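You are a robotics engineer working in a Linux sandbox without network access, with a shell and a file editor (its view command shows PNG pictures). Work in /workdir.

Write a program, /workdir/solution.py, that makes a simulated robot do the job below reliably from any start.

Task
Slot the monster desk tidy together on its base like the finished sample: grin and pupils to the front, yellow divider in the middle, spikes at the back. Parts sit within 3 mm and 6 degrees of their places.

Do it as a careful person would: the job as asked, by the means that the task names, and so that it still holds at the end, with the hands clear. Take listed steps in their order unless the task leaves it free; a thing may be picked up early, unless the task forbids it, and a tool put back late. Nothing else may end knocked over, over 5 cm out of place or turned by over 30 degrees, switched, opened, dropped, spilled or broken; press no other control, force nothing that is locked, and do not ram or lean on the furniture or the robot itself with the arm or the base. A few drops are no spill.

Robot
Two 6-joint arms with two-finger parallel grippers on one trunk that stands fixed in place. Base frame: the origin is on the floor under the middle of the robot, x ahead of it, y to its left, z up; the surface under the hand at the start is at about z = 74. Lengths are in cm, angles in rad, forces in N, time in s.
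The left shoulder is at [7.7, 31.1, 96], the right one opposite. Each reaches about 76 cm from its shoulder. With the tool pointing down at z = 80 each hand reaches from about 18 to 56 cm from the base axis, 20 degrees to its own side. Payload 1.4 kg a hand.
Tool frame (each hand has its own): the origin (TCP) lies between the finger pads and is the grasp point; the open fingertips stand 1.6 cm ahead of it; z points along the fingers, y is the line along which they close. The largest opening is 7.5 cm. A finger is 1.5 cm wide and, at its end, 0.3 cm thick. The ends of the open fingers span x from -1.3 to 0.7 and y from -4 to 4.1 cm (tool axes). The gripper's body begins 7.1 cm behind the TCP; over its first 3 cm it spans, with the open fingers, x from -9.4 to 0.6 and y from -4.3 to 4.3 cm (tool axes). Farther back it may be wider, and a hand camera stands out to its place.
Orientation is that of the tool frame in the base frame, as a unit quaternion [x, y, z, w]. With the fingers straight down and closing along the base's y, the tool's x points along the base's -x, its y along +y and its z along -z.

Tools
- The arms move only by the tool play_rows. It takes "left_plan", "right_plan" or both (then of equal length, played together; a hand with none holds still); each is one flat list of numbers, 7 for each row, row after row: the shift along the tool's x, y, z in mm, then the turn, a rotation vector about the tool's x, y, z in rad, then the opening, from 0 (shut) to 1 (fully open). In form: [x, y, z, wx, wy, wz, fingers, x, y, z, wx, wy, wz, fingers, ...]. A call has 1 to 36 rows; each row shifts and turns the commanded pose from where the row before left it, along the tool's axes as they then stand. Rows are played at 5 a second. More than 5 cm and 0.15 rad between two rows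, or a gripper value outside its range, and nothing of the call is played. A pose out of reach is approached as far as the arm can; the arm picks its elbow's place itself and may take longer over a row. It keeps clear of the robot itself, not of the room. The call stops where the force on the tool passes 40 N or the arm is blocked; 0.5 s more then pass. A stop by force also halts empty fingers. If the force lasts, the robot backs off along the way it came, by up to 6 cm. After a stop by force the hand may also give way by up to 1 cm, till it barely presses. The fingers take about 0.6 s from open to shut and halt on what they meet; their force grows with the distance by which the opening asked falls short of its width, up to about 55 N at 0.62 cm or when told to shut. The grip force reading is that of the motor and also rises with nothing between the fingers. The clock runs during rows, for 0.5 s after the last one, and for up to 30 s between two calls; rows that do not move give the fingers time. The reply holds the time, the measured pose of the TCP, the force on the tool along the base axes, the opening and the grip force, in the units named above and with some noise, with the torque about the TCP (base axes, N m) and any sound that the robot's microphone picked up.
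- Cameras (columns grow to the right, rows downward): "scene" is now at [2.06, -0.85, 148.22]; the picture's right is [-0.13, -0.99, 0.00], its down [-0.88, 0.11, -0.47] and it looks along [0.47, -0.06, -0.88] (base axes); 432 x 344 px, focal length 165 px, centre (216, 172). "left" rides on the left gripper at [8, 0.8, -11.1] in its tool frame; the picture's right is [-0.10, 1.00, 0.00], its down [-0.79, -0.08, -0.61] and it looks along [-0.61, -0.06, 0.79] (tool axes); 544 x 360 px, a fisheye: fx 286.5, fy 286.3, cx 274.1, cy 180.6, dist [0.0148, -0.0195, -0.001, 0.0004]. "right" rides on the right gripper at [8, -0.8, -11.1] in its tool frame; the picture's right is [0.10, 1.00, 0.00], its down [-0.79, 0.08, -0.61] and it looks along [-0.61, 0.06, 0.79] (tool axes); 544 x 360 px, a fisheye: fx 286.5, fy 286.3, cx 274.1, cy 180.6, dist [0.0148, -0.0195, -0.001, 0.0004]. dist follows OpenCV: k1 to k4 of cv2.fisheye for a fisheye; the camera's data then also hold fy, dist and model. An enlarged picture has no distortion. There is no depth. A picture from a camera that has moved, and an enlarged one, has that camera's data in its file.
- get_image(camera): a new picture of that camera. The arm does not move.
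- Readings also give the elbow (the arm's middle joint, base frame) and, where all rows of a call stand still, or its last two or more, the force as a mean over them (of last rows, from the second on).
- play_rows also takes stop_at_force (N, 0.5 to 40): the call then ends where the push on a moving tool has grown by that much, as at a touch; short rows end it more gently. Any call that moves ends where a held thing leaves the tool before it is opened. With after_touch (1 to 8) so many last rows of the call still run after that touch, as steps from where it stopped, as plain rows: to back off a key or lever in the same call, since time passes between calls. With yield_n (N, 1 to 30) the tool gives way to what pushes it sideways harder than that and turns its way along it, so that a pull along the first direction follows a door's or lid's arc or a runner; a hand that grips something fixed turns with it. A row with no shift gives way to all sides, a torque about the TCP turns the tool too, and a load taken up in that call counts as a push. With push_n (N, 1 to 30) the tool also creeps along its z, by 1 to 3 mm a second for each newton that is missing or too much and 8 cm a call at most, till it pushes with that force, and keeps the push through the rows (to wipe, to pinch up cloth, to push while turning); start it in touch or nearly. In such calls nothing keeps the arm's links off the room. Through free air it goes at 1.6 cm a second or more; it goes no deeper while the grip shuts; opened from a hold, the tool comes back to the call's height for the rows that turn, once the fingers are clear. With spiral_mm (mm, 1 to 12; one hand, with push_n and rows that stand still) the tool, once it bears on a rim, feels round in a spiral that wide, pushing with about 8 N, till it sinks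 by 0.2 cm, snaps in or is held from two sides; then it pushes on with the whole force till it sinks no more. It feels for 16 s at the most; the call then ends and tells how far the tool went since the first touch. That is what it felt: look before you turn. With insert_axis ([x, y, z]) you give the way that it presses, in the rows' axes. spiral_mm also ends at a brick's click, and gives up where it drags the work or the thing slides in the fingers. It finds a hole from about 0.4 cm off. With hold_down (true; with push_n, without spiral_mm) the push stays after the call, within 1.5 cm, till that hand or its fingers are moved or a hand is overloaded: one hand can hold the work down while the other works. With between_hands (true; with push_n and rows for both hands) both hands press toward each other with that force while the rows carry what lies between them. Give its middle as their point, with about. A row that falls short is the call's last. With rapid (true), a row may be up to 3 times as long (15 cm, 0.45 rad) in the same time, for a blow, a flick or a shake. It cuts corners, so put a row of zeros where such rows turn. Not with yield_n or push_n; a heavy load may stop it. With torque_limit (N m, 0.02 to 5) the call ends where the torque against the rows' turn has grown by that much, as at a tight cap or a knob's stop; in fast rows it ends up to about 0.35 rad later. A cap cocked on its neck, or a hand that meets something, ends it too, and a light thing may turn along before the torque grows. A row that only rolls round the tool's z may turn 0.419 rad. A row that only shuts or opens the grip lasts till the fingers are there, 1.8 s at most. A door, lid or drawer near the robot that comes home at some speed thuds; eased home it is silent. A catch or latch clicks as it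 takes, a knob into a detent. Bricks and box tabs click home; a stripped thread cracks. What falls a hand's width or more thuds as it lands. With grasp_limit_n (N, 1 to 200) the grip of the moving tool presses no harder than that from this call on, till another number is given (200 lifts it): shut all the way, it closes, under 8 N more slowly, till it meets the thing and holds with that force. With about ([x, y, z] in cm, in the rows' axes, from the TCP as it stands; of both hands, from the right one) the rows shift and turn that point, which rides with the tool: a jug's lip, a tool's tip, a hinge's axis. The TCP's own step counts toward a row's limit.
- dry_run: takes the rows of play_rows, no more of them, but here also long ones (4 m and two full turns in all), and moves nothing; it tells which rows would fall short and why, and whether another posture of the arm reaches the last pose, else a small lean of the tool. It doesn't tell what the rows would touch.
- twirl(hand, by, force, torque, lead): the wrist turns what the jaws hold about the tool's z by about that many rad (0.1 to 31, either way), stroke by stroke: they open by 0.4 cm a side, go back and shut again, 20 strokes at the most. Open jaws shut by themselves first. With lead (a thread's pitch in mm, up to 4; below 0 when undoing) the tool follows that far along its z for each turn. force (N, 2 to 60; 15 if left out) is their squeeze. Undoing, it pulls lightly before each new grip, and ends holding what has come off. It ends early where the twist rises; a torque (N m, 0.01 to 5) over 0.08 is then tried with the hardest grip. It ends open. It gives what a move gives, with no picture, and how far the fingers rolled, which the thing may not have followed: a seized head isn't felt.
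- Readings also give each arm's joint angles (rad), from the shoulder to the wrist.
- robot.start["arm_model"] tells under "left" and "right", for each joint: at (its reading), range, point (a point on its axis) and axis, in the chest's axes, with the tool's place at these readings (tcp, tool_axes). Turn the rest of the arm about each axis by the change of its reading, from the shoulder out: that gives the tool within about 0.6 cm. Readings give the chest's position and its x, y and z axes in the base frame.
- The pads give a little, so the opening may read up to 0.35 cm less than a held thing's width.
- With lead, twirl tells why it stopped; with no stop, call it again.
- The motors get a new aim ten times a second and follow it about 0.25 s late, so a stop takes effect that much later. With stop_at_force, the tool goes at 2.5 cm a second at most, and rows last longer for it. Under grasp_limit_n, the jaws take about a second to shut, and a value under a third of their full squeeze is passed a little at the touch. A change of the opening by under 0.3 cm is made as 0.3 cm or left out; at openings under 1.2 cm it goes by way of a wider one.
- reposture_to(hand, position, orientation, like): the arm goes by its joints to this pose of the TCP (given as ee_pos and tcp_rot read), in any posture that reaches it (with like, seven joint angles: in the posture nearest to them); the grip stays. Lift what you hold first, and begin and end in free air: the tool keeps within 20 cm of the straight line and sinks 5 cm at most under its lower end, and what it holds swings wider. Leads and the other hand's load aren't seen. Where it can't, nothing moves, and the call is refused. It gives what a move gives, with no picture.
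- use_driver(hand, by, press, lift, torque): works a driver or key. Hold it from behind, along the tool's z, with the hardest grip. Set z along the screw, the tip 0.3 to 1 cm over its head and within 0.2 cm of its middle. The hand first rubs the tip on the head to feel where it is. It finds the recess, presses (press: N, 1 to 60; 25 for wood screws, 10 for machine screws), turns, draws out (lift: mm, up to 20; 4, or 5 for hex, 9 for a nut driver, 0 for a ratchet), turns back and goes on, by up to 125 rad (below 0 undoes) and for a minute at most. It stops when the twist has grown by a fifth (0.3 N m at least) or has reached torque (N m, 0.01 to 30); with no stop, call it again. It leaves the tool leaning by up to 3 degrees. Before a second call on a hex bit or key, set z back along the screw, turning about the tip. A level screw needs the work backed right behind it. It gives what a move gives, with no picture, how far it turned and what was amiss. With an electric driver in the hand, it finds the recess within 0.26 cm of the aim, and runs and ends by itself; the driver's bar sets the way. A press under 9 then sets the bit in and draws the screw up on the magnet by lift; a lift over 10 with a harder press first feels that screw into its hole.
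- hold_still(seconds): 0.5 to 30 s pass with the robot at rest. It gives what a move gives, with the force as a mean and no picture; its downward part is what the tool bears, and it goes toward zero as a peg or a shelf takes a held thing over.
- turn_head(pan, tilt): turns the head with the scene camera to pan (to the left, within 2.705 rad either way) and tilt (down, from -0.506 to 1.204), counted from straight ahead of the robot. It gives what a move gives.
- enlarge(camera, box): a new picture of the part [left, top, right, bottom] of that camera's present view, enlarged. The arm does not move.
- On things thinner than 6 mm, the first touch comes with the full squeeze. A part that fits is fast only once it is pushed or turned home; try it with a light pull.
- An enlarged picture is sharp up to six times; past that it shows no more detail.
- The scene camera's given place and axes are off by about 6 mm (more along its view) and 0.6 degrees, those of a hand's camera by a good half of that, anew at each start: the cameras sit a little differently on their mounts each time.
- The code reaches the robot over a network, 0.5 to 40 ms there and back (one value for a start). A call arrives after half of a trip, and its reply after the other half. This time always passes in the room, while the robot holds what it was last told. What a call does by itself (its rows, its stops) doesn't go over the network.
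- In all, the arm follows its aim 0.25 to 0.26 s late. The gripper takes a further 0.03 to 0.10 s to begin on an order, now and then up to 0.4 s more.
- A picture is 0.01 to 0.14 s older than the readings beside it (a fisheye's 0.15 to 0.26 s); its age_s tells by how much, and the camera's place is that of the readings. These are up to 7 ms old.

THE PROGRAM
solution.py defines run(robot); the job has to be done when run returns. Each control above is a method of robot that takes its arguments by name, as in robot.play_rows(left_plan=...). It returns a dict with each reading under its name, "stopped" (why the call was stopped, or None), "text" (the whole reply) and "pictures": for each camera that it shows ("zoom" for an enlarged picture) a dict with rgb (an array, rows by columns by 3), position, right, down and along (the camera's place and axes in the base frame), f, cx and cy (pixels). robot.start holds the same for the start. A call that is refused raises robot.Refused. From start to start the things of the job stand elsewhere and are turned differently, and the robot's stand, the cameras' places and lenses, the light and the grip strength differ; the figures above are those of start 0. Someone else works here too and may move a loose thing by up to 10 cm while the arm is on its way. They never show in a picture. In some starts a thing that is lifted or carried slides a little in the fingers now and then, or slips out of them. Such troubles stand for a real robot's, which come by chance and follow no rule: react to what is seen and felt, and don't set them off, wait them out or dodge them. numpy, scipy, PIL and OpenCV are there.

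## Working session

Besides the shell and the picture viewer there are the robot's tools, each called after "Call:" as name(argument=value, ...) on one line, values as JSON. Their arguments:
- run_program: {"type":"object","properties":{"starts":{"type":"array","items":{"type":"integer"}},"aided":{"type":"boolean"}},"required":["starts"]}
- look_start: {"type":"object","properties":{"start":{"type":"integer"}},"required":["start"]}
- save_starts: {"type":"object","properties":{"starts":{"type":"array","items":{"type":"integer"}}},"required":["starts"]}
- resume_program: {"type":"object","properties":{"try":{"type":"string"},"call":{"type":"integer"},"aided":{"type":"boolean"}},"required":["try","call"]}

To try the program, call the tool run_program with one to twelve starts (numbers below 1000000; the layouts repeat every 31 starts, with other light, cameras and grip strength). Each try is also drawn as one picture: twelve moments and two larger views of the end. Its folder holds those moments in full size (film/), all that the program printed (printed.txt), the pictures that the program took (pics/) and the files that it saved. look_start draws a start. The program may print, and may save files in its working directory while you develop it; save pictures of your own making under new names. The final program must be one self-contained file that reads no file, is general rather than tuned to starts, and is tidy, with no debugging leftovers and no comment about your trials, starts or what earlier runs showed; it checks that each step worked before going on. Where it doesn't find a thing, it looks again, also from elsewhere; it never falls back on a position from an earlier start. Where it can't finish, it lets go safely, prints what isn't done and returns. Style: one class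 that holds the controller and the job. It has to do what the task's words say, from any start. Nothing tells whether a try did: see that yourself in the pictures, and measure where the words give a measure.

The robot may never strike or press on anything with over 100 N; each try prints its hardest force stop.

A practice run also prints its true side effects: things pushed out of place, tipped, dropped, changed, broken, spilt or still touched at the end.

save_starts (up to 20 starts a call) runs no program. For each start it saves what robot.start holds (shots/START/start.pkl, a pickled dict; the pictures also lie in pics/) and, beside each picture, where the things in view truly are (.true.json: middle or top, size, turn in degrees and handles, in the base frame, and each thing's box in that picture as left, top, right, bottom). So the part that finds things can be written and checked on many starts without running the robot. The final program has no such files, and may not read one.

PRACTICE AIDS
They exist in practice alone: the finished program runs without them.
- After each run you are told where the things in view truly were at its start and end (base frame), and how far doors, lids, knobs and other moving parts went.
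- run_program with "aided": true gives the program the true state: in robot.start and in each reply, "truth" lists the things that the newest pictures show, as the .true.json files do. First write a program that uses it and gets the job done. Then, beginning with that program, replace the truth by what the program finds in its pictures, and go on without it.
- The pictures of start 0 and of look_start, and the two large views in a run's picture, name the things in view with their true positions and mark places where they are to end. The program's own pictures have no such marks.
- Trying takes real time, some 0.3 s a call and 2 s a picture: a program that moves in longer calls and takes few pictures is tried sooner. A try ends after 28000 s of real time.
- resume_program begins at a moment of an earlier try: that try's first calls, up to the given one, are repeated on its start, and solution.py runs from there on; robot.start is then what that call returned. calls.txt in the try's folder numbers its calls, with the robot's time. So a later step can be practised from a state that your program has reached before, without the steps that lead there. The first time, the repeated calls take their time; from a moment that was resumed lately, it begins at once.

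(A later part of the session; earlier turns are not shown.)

Call:
run_program(starts=[3,44,12,100,111,97,115,108,95,110,101,120], aided=true)

```text
start 3: the program ran to its end; ended at 647 s after 456 calls; force stops 0; side effects: none; picture: runs/037_start3/film.png
truly, at the start (base frame, cm): side panel middle [44.5, 19.5, 79.2], turned -90.0 degrees; side panel middle [44.5, 34.0, 79.2], turned -90.0 degrees; spiked panel middle [57.0, 35.0, 80.9], turned -90.0 degrees; divider panel middle [60.5, 19.5, 78.9], turned -90.0 degrees; face panel middle [46.0, -15.5, 79.5], turned -90.0 degrees; wooden eye middle [34.5, -22.7, 76.4], turned -122.0 degrees; wooden eye middle [41.1, -27.7, 76.4], turned 61.0 degrees; desk tidy base middle [50.5, 2.0, 75.6], turned -90.0 degrees; desk tidy project board middle [49.5, 2.0, 75.4], turned -90.0 degrees; finished desk tidy middle [58.3, -30.5, 81.6], turned -90.0 degrees
truly, at the end (base frame, cm): side panel middle [50.7, -3.0, 79.9], turned 0.0 degrees; side panel middle [50.6, 7.0, 79.9], turned -180.0 degrees; spiked panel middle [54.7, 2.0, 82.3], turned 90.0 degrees; divider panel middle [50.7, 2.0, 80.3], turned -90.0 degrees; face panel middle [46.6, 2.0, 80.9], turned -90.0 degrees; wooden eye middle [46.7, 4.6, 85.8], turned -90.0 degrees; wooden eye middle [46.7, -0.6, 85.8], turned -89.0 degrees
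The desk tidy is complete.

start 44: the program ran to its end; ended at 700 s after 479 calls; force stops 0; side effects: none; picture: runs/037_start44/film.png
truly, at the start (base frame, cm): side panel middle [44.5, 29.5, 79.2], turned -90.0 degrees; side panel middle [44.5, 44.0, 79.2], turned -90.0 degrees; spiked panel middle [57.0, 45.0, 80.9], turned -90.0 degrees; divider panel middle [60.5, 29.5, 78.9], turned -90.0 degrees; face panel middle [46.0, -5.5, 79.5], turned -90.0 degrees; wooden eye middle [43.1, -24.1, 76.4], turned 71.0 degrees; wooden eye middle [37.1, -24.3, 76.4], turned 41.0 degrees; red jumper middle [53.3, -54.9, 76.7], its own corners (two of the hem, then the upper outer ends) [[54.2, -45.6, 74.5], [58.6, -66.1, 74.2], [52.2, -57.0, 74.1], [51.1, -55.7, 74.1]], the middle of its top edge [60.5, -57.3, 74.2], 15% lying open; finished desk tidy middle [58.3, -20.5, 81.6], turned -90.0 degrees
truly, at the end (base frame, cm): side panel middle [50.6, 7.0, 79.9], turned -180.0 degrees; side panel middle [50.5, 17.0, 79.9], turned -180.0 degrees; spiked panel middle [54.5, 12.0, 82.3], turned 90.0 degrees; divider panel middle [50.6, 12.0, 80.3], turned 90.0 degrees; face panel middle [46.5, 12.0, 80.9], turned -90.0 degrees; wooden eye middle [46.6, 9.4, 85.8], turned -90.0 degrees; wooden eye middle [46.5, 14.6, 85.8], turned -90.0 degrees; red jumper middle [53.3, -54.9, 76.7], its own corners (two of the hem, then the upper outer ends) [[54.2, -45.6, 74.5], [58.6, -66.1, 74.2], [52.2, -57.0, 74.1], [51.1, -55.7, 74.1]], the middle of its top edge [60.5, -57.3, 74.2], 15% lying open
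The desk tidy is complete.

start 12: the program ran to its end; ended at 683 s after 462 calls; force stops 0; side effects: none; picture: runs/037_start12/film.png
truly, at the start (base frame, cm): side panel middle [39.5, 9.5, 79.2], turned -90.0 degrees; side panel middle [39.5, 24.0, 79.2], turned -90.0 degrees; spiked panel middle [52.0, 25.0, 80.9], turned -90.0 degrees; divider panel middle [55.5, 9.5, 78.9], turned -90.0 degrees; face panel middle [41.0, -25.5, 79.5], turned -90.0 degrees; wooden eye middle [29.0, -40.1, 76.4], turned -5.0 degrees; wooden eye middle [25.0, -20.6, 74.8], turned 75.0 degrees; desk tidy base middle [45.5, -8.0, 75.6], turned -90.0 degrees; desk tidy project board middle [44.5, -8.0, 75.4], turned -90.0 degrees; finished desk tidy middle [53.3, -40.5, 81.6], turned -90.0 degrees
truly, at the end (base frame, cm): side panel middle [46.0, -12.9, 79.9], turned -180.0 degrees; side panel middle [46.0, -2.9, 79.9], turned 0.0 degrees; spiked panel middle [50.0, -7.9, 82.3], turned -90.0 degrees; divider panel middle [46.0, -7.9, 80.3], turned -90.0 degrees; face panel middle [42.0, -7.8, 80.9], turned -90.0 degrees; wooden eye middle [42.0, -5.3, 85.8], turned -90.0 degrees; wooden eye middle [42.1, -10.4, 85.8], turned -90.0 degrees; finished desk tidy middle [53.3, -40.5, 81.6], turned -90.0 degrees
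The desk tidy is complete.

start 100: the program ran to its end; ended at 715 s after 452 calls; force stops 0; side effects: none; picture: runs/037_start100/film.png
truly, at the start (base frame, cm): side panel middle [34.5, 29.5, 79.2], turned -90.0 degrees; side panel middle [34.5, 44.0, 79.2], turned -90.0 degrees; spiked panel middle [47.0, 45.0, 80.9], turned -90.0 degrees; divider panel middle [50.5, 29.5, 78.9], turned -90.0 degrees; face panel middle [36.0, -5.5, 79.5], turned -90.0 degrees; wooden eye middle [26.1, 5.9, 76.4], turned -109.0 degrees; wooden eye middle [22.6, -30.4, 74.8], turned -30.0 degrees; desk tidy base middle [40.5, 12.0, 75.6], turned -90.0 degrees; desk tidy project board middle [39.5, 12.0, 75.4], turned -90.0 degrees; finished desk tidy middle [48.3, -20.5, 81.6], turned -90.0 degrees
truly, at the end (base frame, cm): side panel middle [40.6, 7.0, 79.9], turned -180.0 degrees; side panel middle [40.5, 17.0, 79.9], turned -180.0 degrees; spiked panel middle [44.6, 12.0, 82.3], turned 90.0 degrees; divider panel middle [40.5, 12.0, 80.3], turned -90.0 degrees; face panel middle [36.5, 12.0, 80.9], turned -90.0 degrees; wooden eye middle [36.6, 14.6, 85.8], turned -90.0 degrees; wooden eye middle [36.6, 9.4, 85.8], turned -90.0 degrees; red jumper middle [43.3, -54.9, 76.7], its own corners (two of the hem, then the upper outer ends) [[44.2, -45.6, 74.5], [48.5, -66.1, 74.2], [42.2, -57.0, 74.1], [41.0, -55.7, 74.1]], the middle of its top edge [50.5, -57.4, 74.2], 15% lying open; desk tidy project board middle [39.5, 12.0, 75.4], turned -90.0 degrees; desk tidy base middle [40.5, 12.0, 75.6], turned -90.0 degrees; finished desk tidy middle [48.3, -20.5, 81.6], turned -90.0 degrees
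The desk tidy is complete.

start 111: the program ran to its end; ended at 724 s after 499 calls; force stops 0; side effects: none; picture: runs/037_start111/film.png
truly, at the start (base frame, cm): side panel middle [39.5, 14.5, 79.2], turned -90.0 degrees; side panel middle [39.5, 29.0, 79.2], turned -90.0 degrees; spiked panel middle [52.0, 30.0, 80.9], turned -90.0 degrees; divider panel middle [55.5, 14.5, 78.9], turned -90.0 degrees; face panel middle [41.0, -20.5, 79.5], turned -90.0 degrees; wooden eye middle [25.6, -44.8, 74.8], turned 120.0 degrees; wooden eye middle [33.3, -13.3, 76.4], turned -123.0 degrees; desk tidy base middle [45.5, -3.0, 75.6], turned -90.0 degrees; desk tidy project board middle [44.5, -3.0, 75.4], turned -90.0 degrees; finished desk tidy middle [53.3, -35.5, 81.6], turned -90.0 degrees
truly, at the end (base frame, cm): side panel middle [45.6, -8.0, 79.9], turned 0.0 degrees; side panel middle [45.6, 2.0, 79.9], turned 180.0 degrees; spiked panel middle [49.6, -3.0, 82.3], turned 90.0 degrees; divider panel middle [45.6, -3.0, 80.3], turned -90.0 degrees; face panel middle [41.6, -2.9, 80.9], turned -90.0 degrees; wooden eye middle [41.6, -5.5, 85.8], turned -90.0 degrees; wooden eye middle [41.6, -0.3, 85.8], turned -90.0 degrees; finished desk tidy middle [53.3, -35.5, 81.6], turned -90.0 degrees; red jumper middle [48.3, -69.9, 76.7], its own corners (two of the hem, then the upper outer ends) [[49.2, -60.6, 74.5], [53.6, -81.1, 74.2], [47.3, -72.0, 74.1], [46.1, -70.7, 74.1]], the middle of its top edge [55.5, -72.3, 74.2], 15% lying open
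The desk tidy is complete.

start 97: the program ran to its end; ended at 1819 s after 1579 calls; force stops 0; side effects: none; picture: runs/037_start97/film.png
truly, at the start (base frame, cm): side panel middle [44.5, 29.5, 79.2], turned -90.0 degrees; side panel middle [44.5, 44.0, 79.2], turned -90.0 degrees; spiked panel middle [57.0, 45.0, 80.9], turned -90.0 degrees; divider panel middle [60.5, 29.5, 78.9], turned -90.0 degrees; face panel middle [46.0, -5.5, 79.5], turned -90.0 degrees; wooden eye middle [38.5, -35.7, 75.5], turned 82.0 degrees; wooden eye middle [50.9, -5.1, 76.4], turned -131.0 degrees; red jumper middle [53.3, -54.9, 76.7], its own corners (two of the hem, then the upper outer ends) [[54.2, -45.6, 74.5], [58.6, -66.1, 74.2], [52.2, -57.0, 74.1], [51.1, -55.7, 74.1]], the middle of its top edge [60.5, -57.3, 74.2], 15% lying open; finished desk tidy middle [58.3, -20.5, 81.6], turned -90.0 degrees
truly, at the end (base frame, cm): side panel middle [50.8, 7.1, 79.9], turned 180.0 degrees; side panel middle [50.8, 17.1, 79.9], turned 180.0 degrees; spiked panel middle [54.8, 12.1, 82.3], turned 90.0 degrees; divider panel middle [50.8, 12.1, 80.3], turned 90.0 degrees; face panel middle [46.8, 12.2, 80.9], turned -90.0 degrees; wooden eye middle [37.3, -8.0, 76.4], turned 93.0 degrees; wooden eye middle [46.8, 14.8, 85.8], turned -90.0 degrees; red jumper middle [53.3, -54.9, 76.7], its own corners (two of the hem, then the upper outer ends) [[54.2, -45.6, 74.5], [58.6, -66.1, 74.2], [52.2, -57.0, 74.1], [51.1, -55.7, 74.1]], the middle of its top edge [60.5, -57.3, 74.2], 15% lying open
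Setback: no divider can be brought to its place.
Setback: the right hand was stopped on its way.
Setback: the right hand was stopped on its way.
Setback: the right hand was stopped on its way.
Setback: the right hand was stopped on its way.
Setback: the right hand was stopped on its way.
Setback: the right hand was stopped on its way.
Setback: the right hand was stopped on its way.
Setback: the right hand was stopped on its way.
Setback: the right hand was stopped on its way.
Setback: the right hand was stopped on its way.
Setback: the right hand was stopped on its way.
Not done: right eye.

start 115: the program ran to its end; ended at 700 s after 483 calls; force stops 0; side effects: none; picture: runs/037_start115/film.png
truly, at the start (base frame, cm): side panel middle [49.5, 14.5, 79.2], turned -90.0 degrees; side panel middle [49.5, 29.0, 79.2], turned -90.0 degrees; spiked panel middle [62.0, 30.0, 80.9], turned -90.0 degrees; divider panel middle [65.5, 14.5, 78.9], turned -90.0 degrees; face panel middle [51.0, -20.5, 79.5], turned -90.0 degrees; wooden eye middle [38.8, -1.0, 76.4], turned 139.0 degrees; wooden eye middle [45.7, -13.9, 76.4], turned 171.0 degrees; finished desk tidy middle [63.3, -35.5, 81.6], turned -90.0 degrees
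truly, at the end (base frame, cm): side panel middle [52.6, -7.5, 79.9], turned 179.0 degrees; side panel middle [52.8, 2.5, 79.9], turned -1.0 degrees; spiked panel middle [56.7, -2.5, 82.3], turned -91.0 degrees; divider panel middle [52.7, -2.5, 80.3], turned 89.0 degrees; face panel middle [48.7, -2.4, 80.9], turned -91.0 degrees; wooden eye middle [48.7, -5.0, 85.8], turned -92.0 degrees; wooden eye middle [48.8, 0.2, 85.8], turned -91.0 degrees
The desk tidy is complete.

start 108: the program ran to its end; ended at 913 s after 630 calls; force stops 0; side effects: none; picture: runs/037_start108/film.png
truly, at the start (base frame, cm): side panel middle [49.5, 9.5, 79.2], turned -90.0 degrees; side panel middle [49.5, 24.0, 79.2], turned -90.0 degrees; spiked panel middle [62.0, 25.0, 80.9], turned -90.0 degrees; divider panel middle [65.5, 9.5, 78.9], turned -90.0 degrees; face panel middle [51.0, -25.5, 79.5], turned -90.0 degrees; wooden eye middle [52.5, -50.7, 75.5], turned -4.0 degrees; wooden eye middle [52.0, -42.5, 76.4], turned 149.0 degrees
truly, at the end (base frame, cm): side panel middle [50.4, -14.7, 79.9], turned 174.0 degrees; side panel middle [51.5, -4.8, 79.9], turned -6.0 degrees; spiked panel middle [54.9, -10.1, 82.3], turned -96.0 degrees; divider panel middle [50.9, -9.7, 80.3], turned 84.0 degrees; face panel middle [47.0, -9.3, 80.9], turned -96.0 degrees; wooden eye middle [46.8, -11.9, 85.8], turned -95.0 degrees; wooden eye middle [47.3, -6.7, 85.8], turned -96.0 degrees
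Setback: what should bear the side is out of place.
The desk tidy is complete.

start 95: the program ran to its end; ended at 796 s after 488 calls; force stops 0; side effects: none; picture: runs/037_start95/film.png
truly, at the start (base frame, cm): side panel middle [39.5, 14.5, 79.2], turned -90.0 degrees; side panel middle [39.5, 29.0, 79.2], turned -90.0 degrees; spiked panel middle [52.0, 30.0, 80.9], turned -90.0 degrees; divider panel middle [55.5, 14.5, 78.9], turned -90.0 degrees; face panel middle [41.0, -20.5, 79.5], turned -90.0 degrees; wooden eye middle [49.9, -15.7, 76.4], turned 85.0 degrees; wooden eye middle [33.6, -13.4, 76.4], turned 159.0 degrees; finished desk tidy middle [53.3, -35.5, 81.6], turned -90.0 degrees; red jumper middle [48.3, -69.9, 76.7], its own corners (two of the hem, then the upper outer ends) [[49.2, -60.6, 74.5], [53.5, -81.1, 74.2], [47.2, -72.0, 74.1], [46.0, -70.7, 74.1]], the middle of its top edge [55.5, -72.4, 74.2], 15% lying open
truly, at the end (base frame, cm): side panel middle [45.6, -8.0, 79.9], turned 0.0 degrees; side panel middle [45.6, 1.9, 79.9], turned -180.0 degrees; spiked panel middle [49.6, -3.1, 82.3], turned 90.0 degrees; divider panel middle [45.6, -3.1, 80.3], turned -90.0 degrees; face panel middle [41.6, -3.0, 80.9], turned -90.0 degrees; wooden eye middle [41.6, -5.7, 85.8], turned -91.0 degrees; wooden eye middle [41.6, -0.4, 85.8], turned -90.0 degrees; finished desk tidy middle [53.3, -35.5, 81.6], turned -90.0 degrees; red jumper middle [48.3, -69.9, 76.7], its own corners (two of the hem, then the upper outer ends) [[49.2, -60.6, 74.5], [53.5, -81.1, 74.2], [47.2, -72.0, 74.1], [46.0, -70.7, 74.1]], the middle of its top edge [55.5, -72.4, 74.2], 15% lying open
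The desk tidy is complete.

start 110: the program ran to its end; ended at 561 s after 316 calls; force stops 0; side effects: none; picture: runs/037_start110/film.png
truly, at the start (base frame, cm): side panel middle [44.5, 24.5, 79.2], turned -90.0 degrees; side panel middle [44.5, 39.0, 79.2], turned -90.0 degrees; spiked panel middle [57.0, 40.0, 80.9], turned -90.0 degrees; divider panel middle [60.5, 24.5, 78.9], turned -90.0 degrees; face panel middle [46.0, -10.5, 79.5], turned -90.0 degrees; wooden eye middle [57.7, -6.8, 76.4], turned -107.0 degrees; wooden eye middle [45.4, -36.4, 74.8], turned 39.0 degrees; desk tidy base middle [50.5, 7.0, 75.6], turned -90.0 degrees; desk tidy project board middle [49.5, 7.0, 75.4], turned -90.0 degrees; finished desk tidy middle [58.3, -25.5, 81.6], turned -90.0 degrees
truly, at the end (base frame, cm): side panel middle [50.5, 2.0, 79.9], turned 0.0 degrees; side panel middle [50.5, 12.0, 79.9], turned 180.0 degrees; spiked panel middle [57.0, 40.0, 80.9], turned -90.0 degrees; divider panel middle [64.5, 24.7, 75.9], turned -91.0 degrees; face panel middle [46.0, -10.5, 79.5], turned -90.0 degrees; wooden eye middle [37.9, -14.4, 76.4], turned -90.0 degrees; wooden eye middle [42.2, -41.1, 74.8], turned 31.0 degrees; red jumper middle [53.3, -59.9, 76.7], its own corners (two of the hem, then the upper outer ends) [[54.2, -50.6, 74.5], [58.5, -71.1, 74.2], [52.2, -62.0, 74.1], [51.0, -60.7, 74.1]], the middle of its top edge [60.5, -62.4, 74.2], 15% lying open
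Setback: the divider slipped out of the left hand.
Setback: the left hand missed the divider.
Setback: no divider can be brought to its place.
Setback: no divider can be brought to its place.
Setback: no divider can be brought to its place.
Setback: no divider can be brought to its place.
Setback: no divider can be brought to its place.
Setback: no divider can be brought to its place.
Setback: no divider can be brought to its place.
Setback: no divider can be brought to its place.
Setback: no divider can be brought to its place.
Setback: no divider can be brought to its place.
Not done: divider, spikes, face, left eye, right eye.

start 101: the program ran to its end; ended at 722 s after 470 calls; force stops 0; side effects: none; picture: runs/037_start101/film.png
truly, at the start (base frame, cm): side panel middle [39.5, 19.5, 79.2], turned -90.0 degrees; side panel middle [39.5, 34.0, 79.2], turned -90.0 degrees; spiked panel middle [52.0, 35.0, 80.9], turned -90.0 degrees; divider panel middle [55.5, 19.5, 78.9], turned -90.0 degrees; face panel middle [41.0, -15.5, 79.5], turned -90.0 degrees; wooden eye middle [40.0, -38.8, 76.4], turned -91.0 degrees; wooden eye middle [49.0, -15.7, 76.4], turned -130.0 degrees; finished desk tidy middle [53.3, -30.5, 81.6], turned -90.0 degrees; red jumper middle [48.3, -64.9, 76.7], its own corners (two of the hem, then the upper outer ends) [[49.2, -55.6, 74.5], [53.5, -76.1, 74.2], [47.2, -67.0, 74.1], [46.0, -65.7, 74.1]], the middle of its top edge [55.5, -67.4, 74.2], 15% lying open
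truly, at the end (base frame, cm): side panel middle [45.6, -3.0, 79.9], turned 0.0 degrees; side panel middle [45.6, 7.0, 79.9], turned -180.0 degrees; spiked panel middle [49.6, 2.0, 82.3], turned 90.0 degrees; divider panel middle [45.5, 2.0, 80.3], turned -90.0 degrees; face panel middle [41.5, 1.9, 80.9], turned -90.0 degrees; wooden eye middle [41.5, -0.6, 85.8], turned -91.0 degrees; wooden eye middle [41.5, 4.5, 85.8], turned -90.0 degrees; red jumper middle [48.3, -64.9, 76.7], its own corners (two of the hem, then the upper outer ends) [[49.2, -55.6, 74.5], [53.5, -76.1, 74.2], [47.2, -67.0, 74.1], [46.0, -65.7, 74.1]], the middle of its top edge [55.5, -67.4, 74.2], 15% lying open; finished desk tidy middle [53.3, -30.5, 81.6], turned -90.0 degrees
Setback: the left hand was stopped on its way.
Setback: the eye slipped out of the right hand.
The desk tidy is complete.

start 120: the program ran to its end; ended at 904 s after 630 calls; force stops 0; side effects: none; picture: runs/037_start120/film.png
truly, at the start (base frame, cm): side panel middle [34.5, 24.5, 79.2], turned -90.0 degrees; side panel middle [34.5, 39.0, 79.2], turned -90.0 degrees; spiked panel middle [47.0, 40.0, 80.9], turned -90.0 degrees; divider panel middle [50.5, 24.5, 78.9], turned -90.0 degrees; face panel middle [36.0, -10.5, 79.5], turned -90.0 degrees; wooden eye middle [32.6, -4.8, 76.4], turned -149.0 degrees; wooden eye middle [32.3, -13.2, 76.4], turned -36.0 degrees; finished desk tidy middle [48.3, -25.5, 81.6], turned -90.0 degrees; red jumper middle [43.3, -59.9, 76.7], its own corners (two of the hem, then the upper outer ends) [[44.2, -50.6, 74.5], [48.6, -71.1, 74.2], [42.3, -62.0, 74.1], [41.1, -60.7, 74.1]], the middle of its top edge [50.5, -62.3, 74.2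], 15% lying open
truly, at the end (base frame, cm): side panel middle [40.1, 1.2, 79.9], turned 179.0 degrees; side panel middle [40.2, 11.4, 79.9], turned -1.0 degrees; spiked panel middle [44.1, 5.5, 83.5], turned 89.0 degrees; divider panel middle [40.1, 6.0, 81.6], turned 89.0 degrees; face panel middle [36.1, 6.0, 82.1], turned -91.0 degrees; wooden eye middle [36.1, 7.6, 87.4], turned -91.0 degrees; wooden eye middle [50.8, -12.1, 76.4], turned -62.0 degrees; red jumper middle [43.3, -59.9, 76.7], its own corners (two of the hem, then the upper outer ends) [[44.2, -50.6, 74.5], [48.6, -71.1, 74.2], [42.3, -62.0, 74.1], [41.1, -60.7, 74.1]], the middle of its top edge [50.5, -62.3, 74.2], 15% lying open; finished desk tidy middle [48.3, -25.5, 81.6], turned -90.0 degrees
Setback: the eye is not where it was.
Setback: the eye slipped out of the left hand.
Setback: the left hand was stopped on its way.
Setback: the base is not to be seen.
Setback: the base is not to be seen.
Setback: the base is not to be seen.
Setback: the base is not to be seen.
Setback: the base is not to be seen.
Setback: the base is not to be seen.
Setback: the base is not to be seen.
Setback: the base is not to be seen.
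Setback: the base is not to be seen.
Not done: right eye.
```

```bash
cd /workdir && wc -l src/*.py && ls runs | tail -30
```

```text
  475 src/10_head.py
  133 src/20_class.py
  250 src/30_vision.py
  246 src/40_survey.py
  251 src/50_motion.py
  205 src/60_plan.py
  325 src/70_job.py
    4 src/90_tail.py
 1889 total
029_start22
030_start10
030_start15
030_start22
030_start28
031_start22
032_start22
033_start10
033_start12
033_start15
033_start17
033_start28
033_start3
033_start33
033_start44
034_start12
035_start0
036_start0
037_start100
037_start101
037_start108
037_start110
037_start111
037_start115
037_start12
037_start120
037_start3
037_start44
037_start95
037_start97
```

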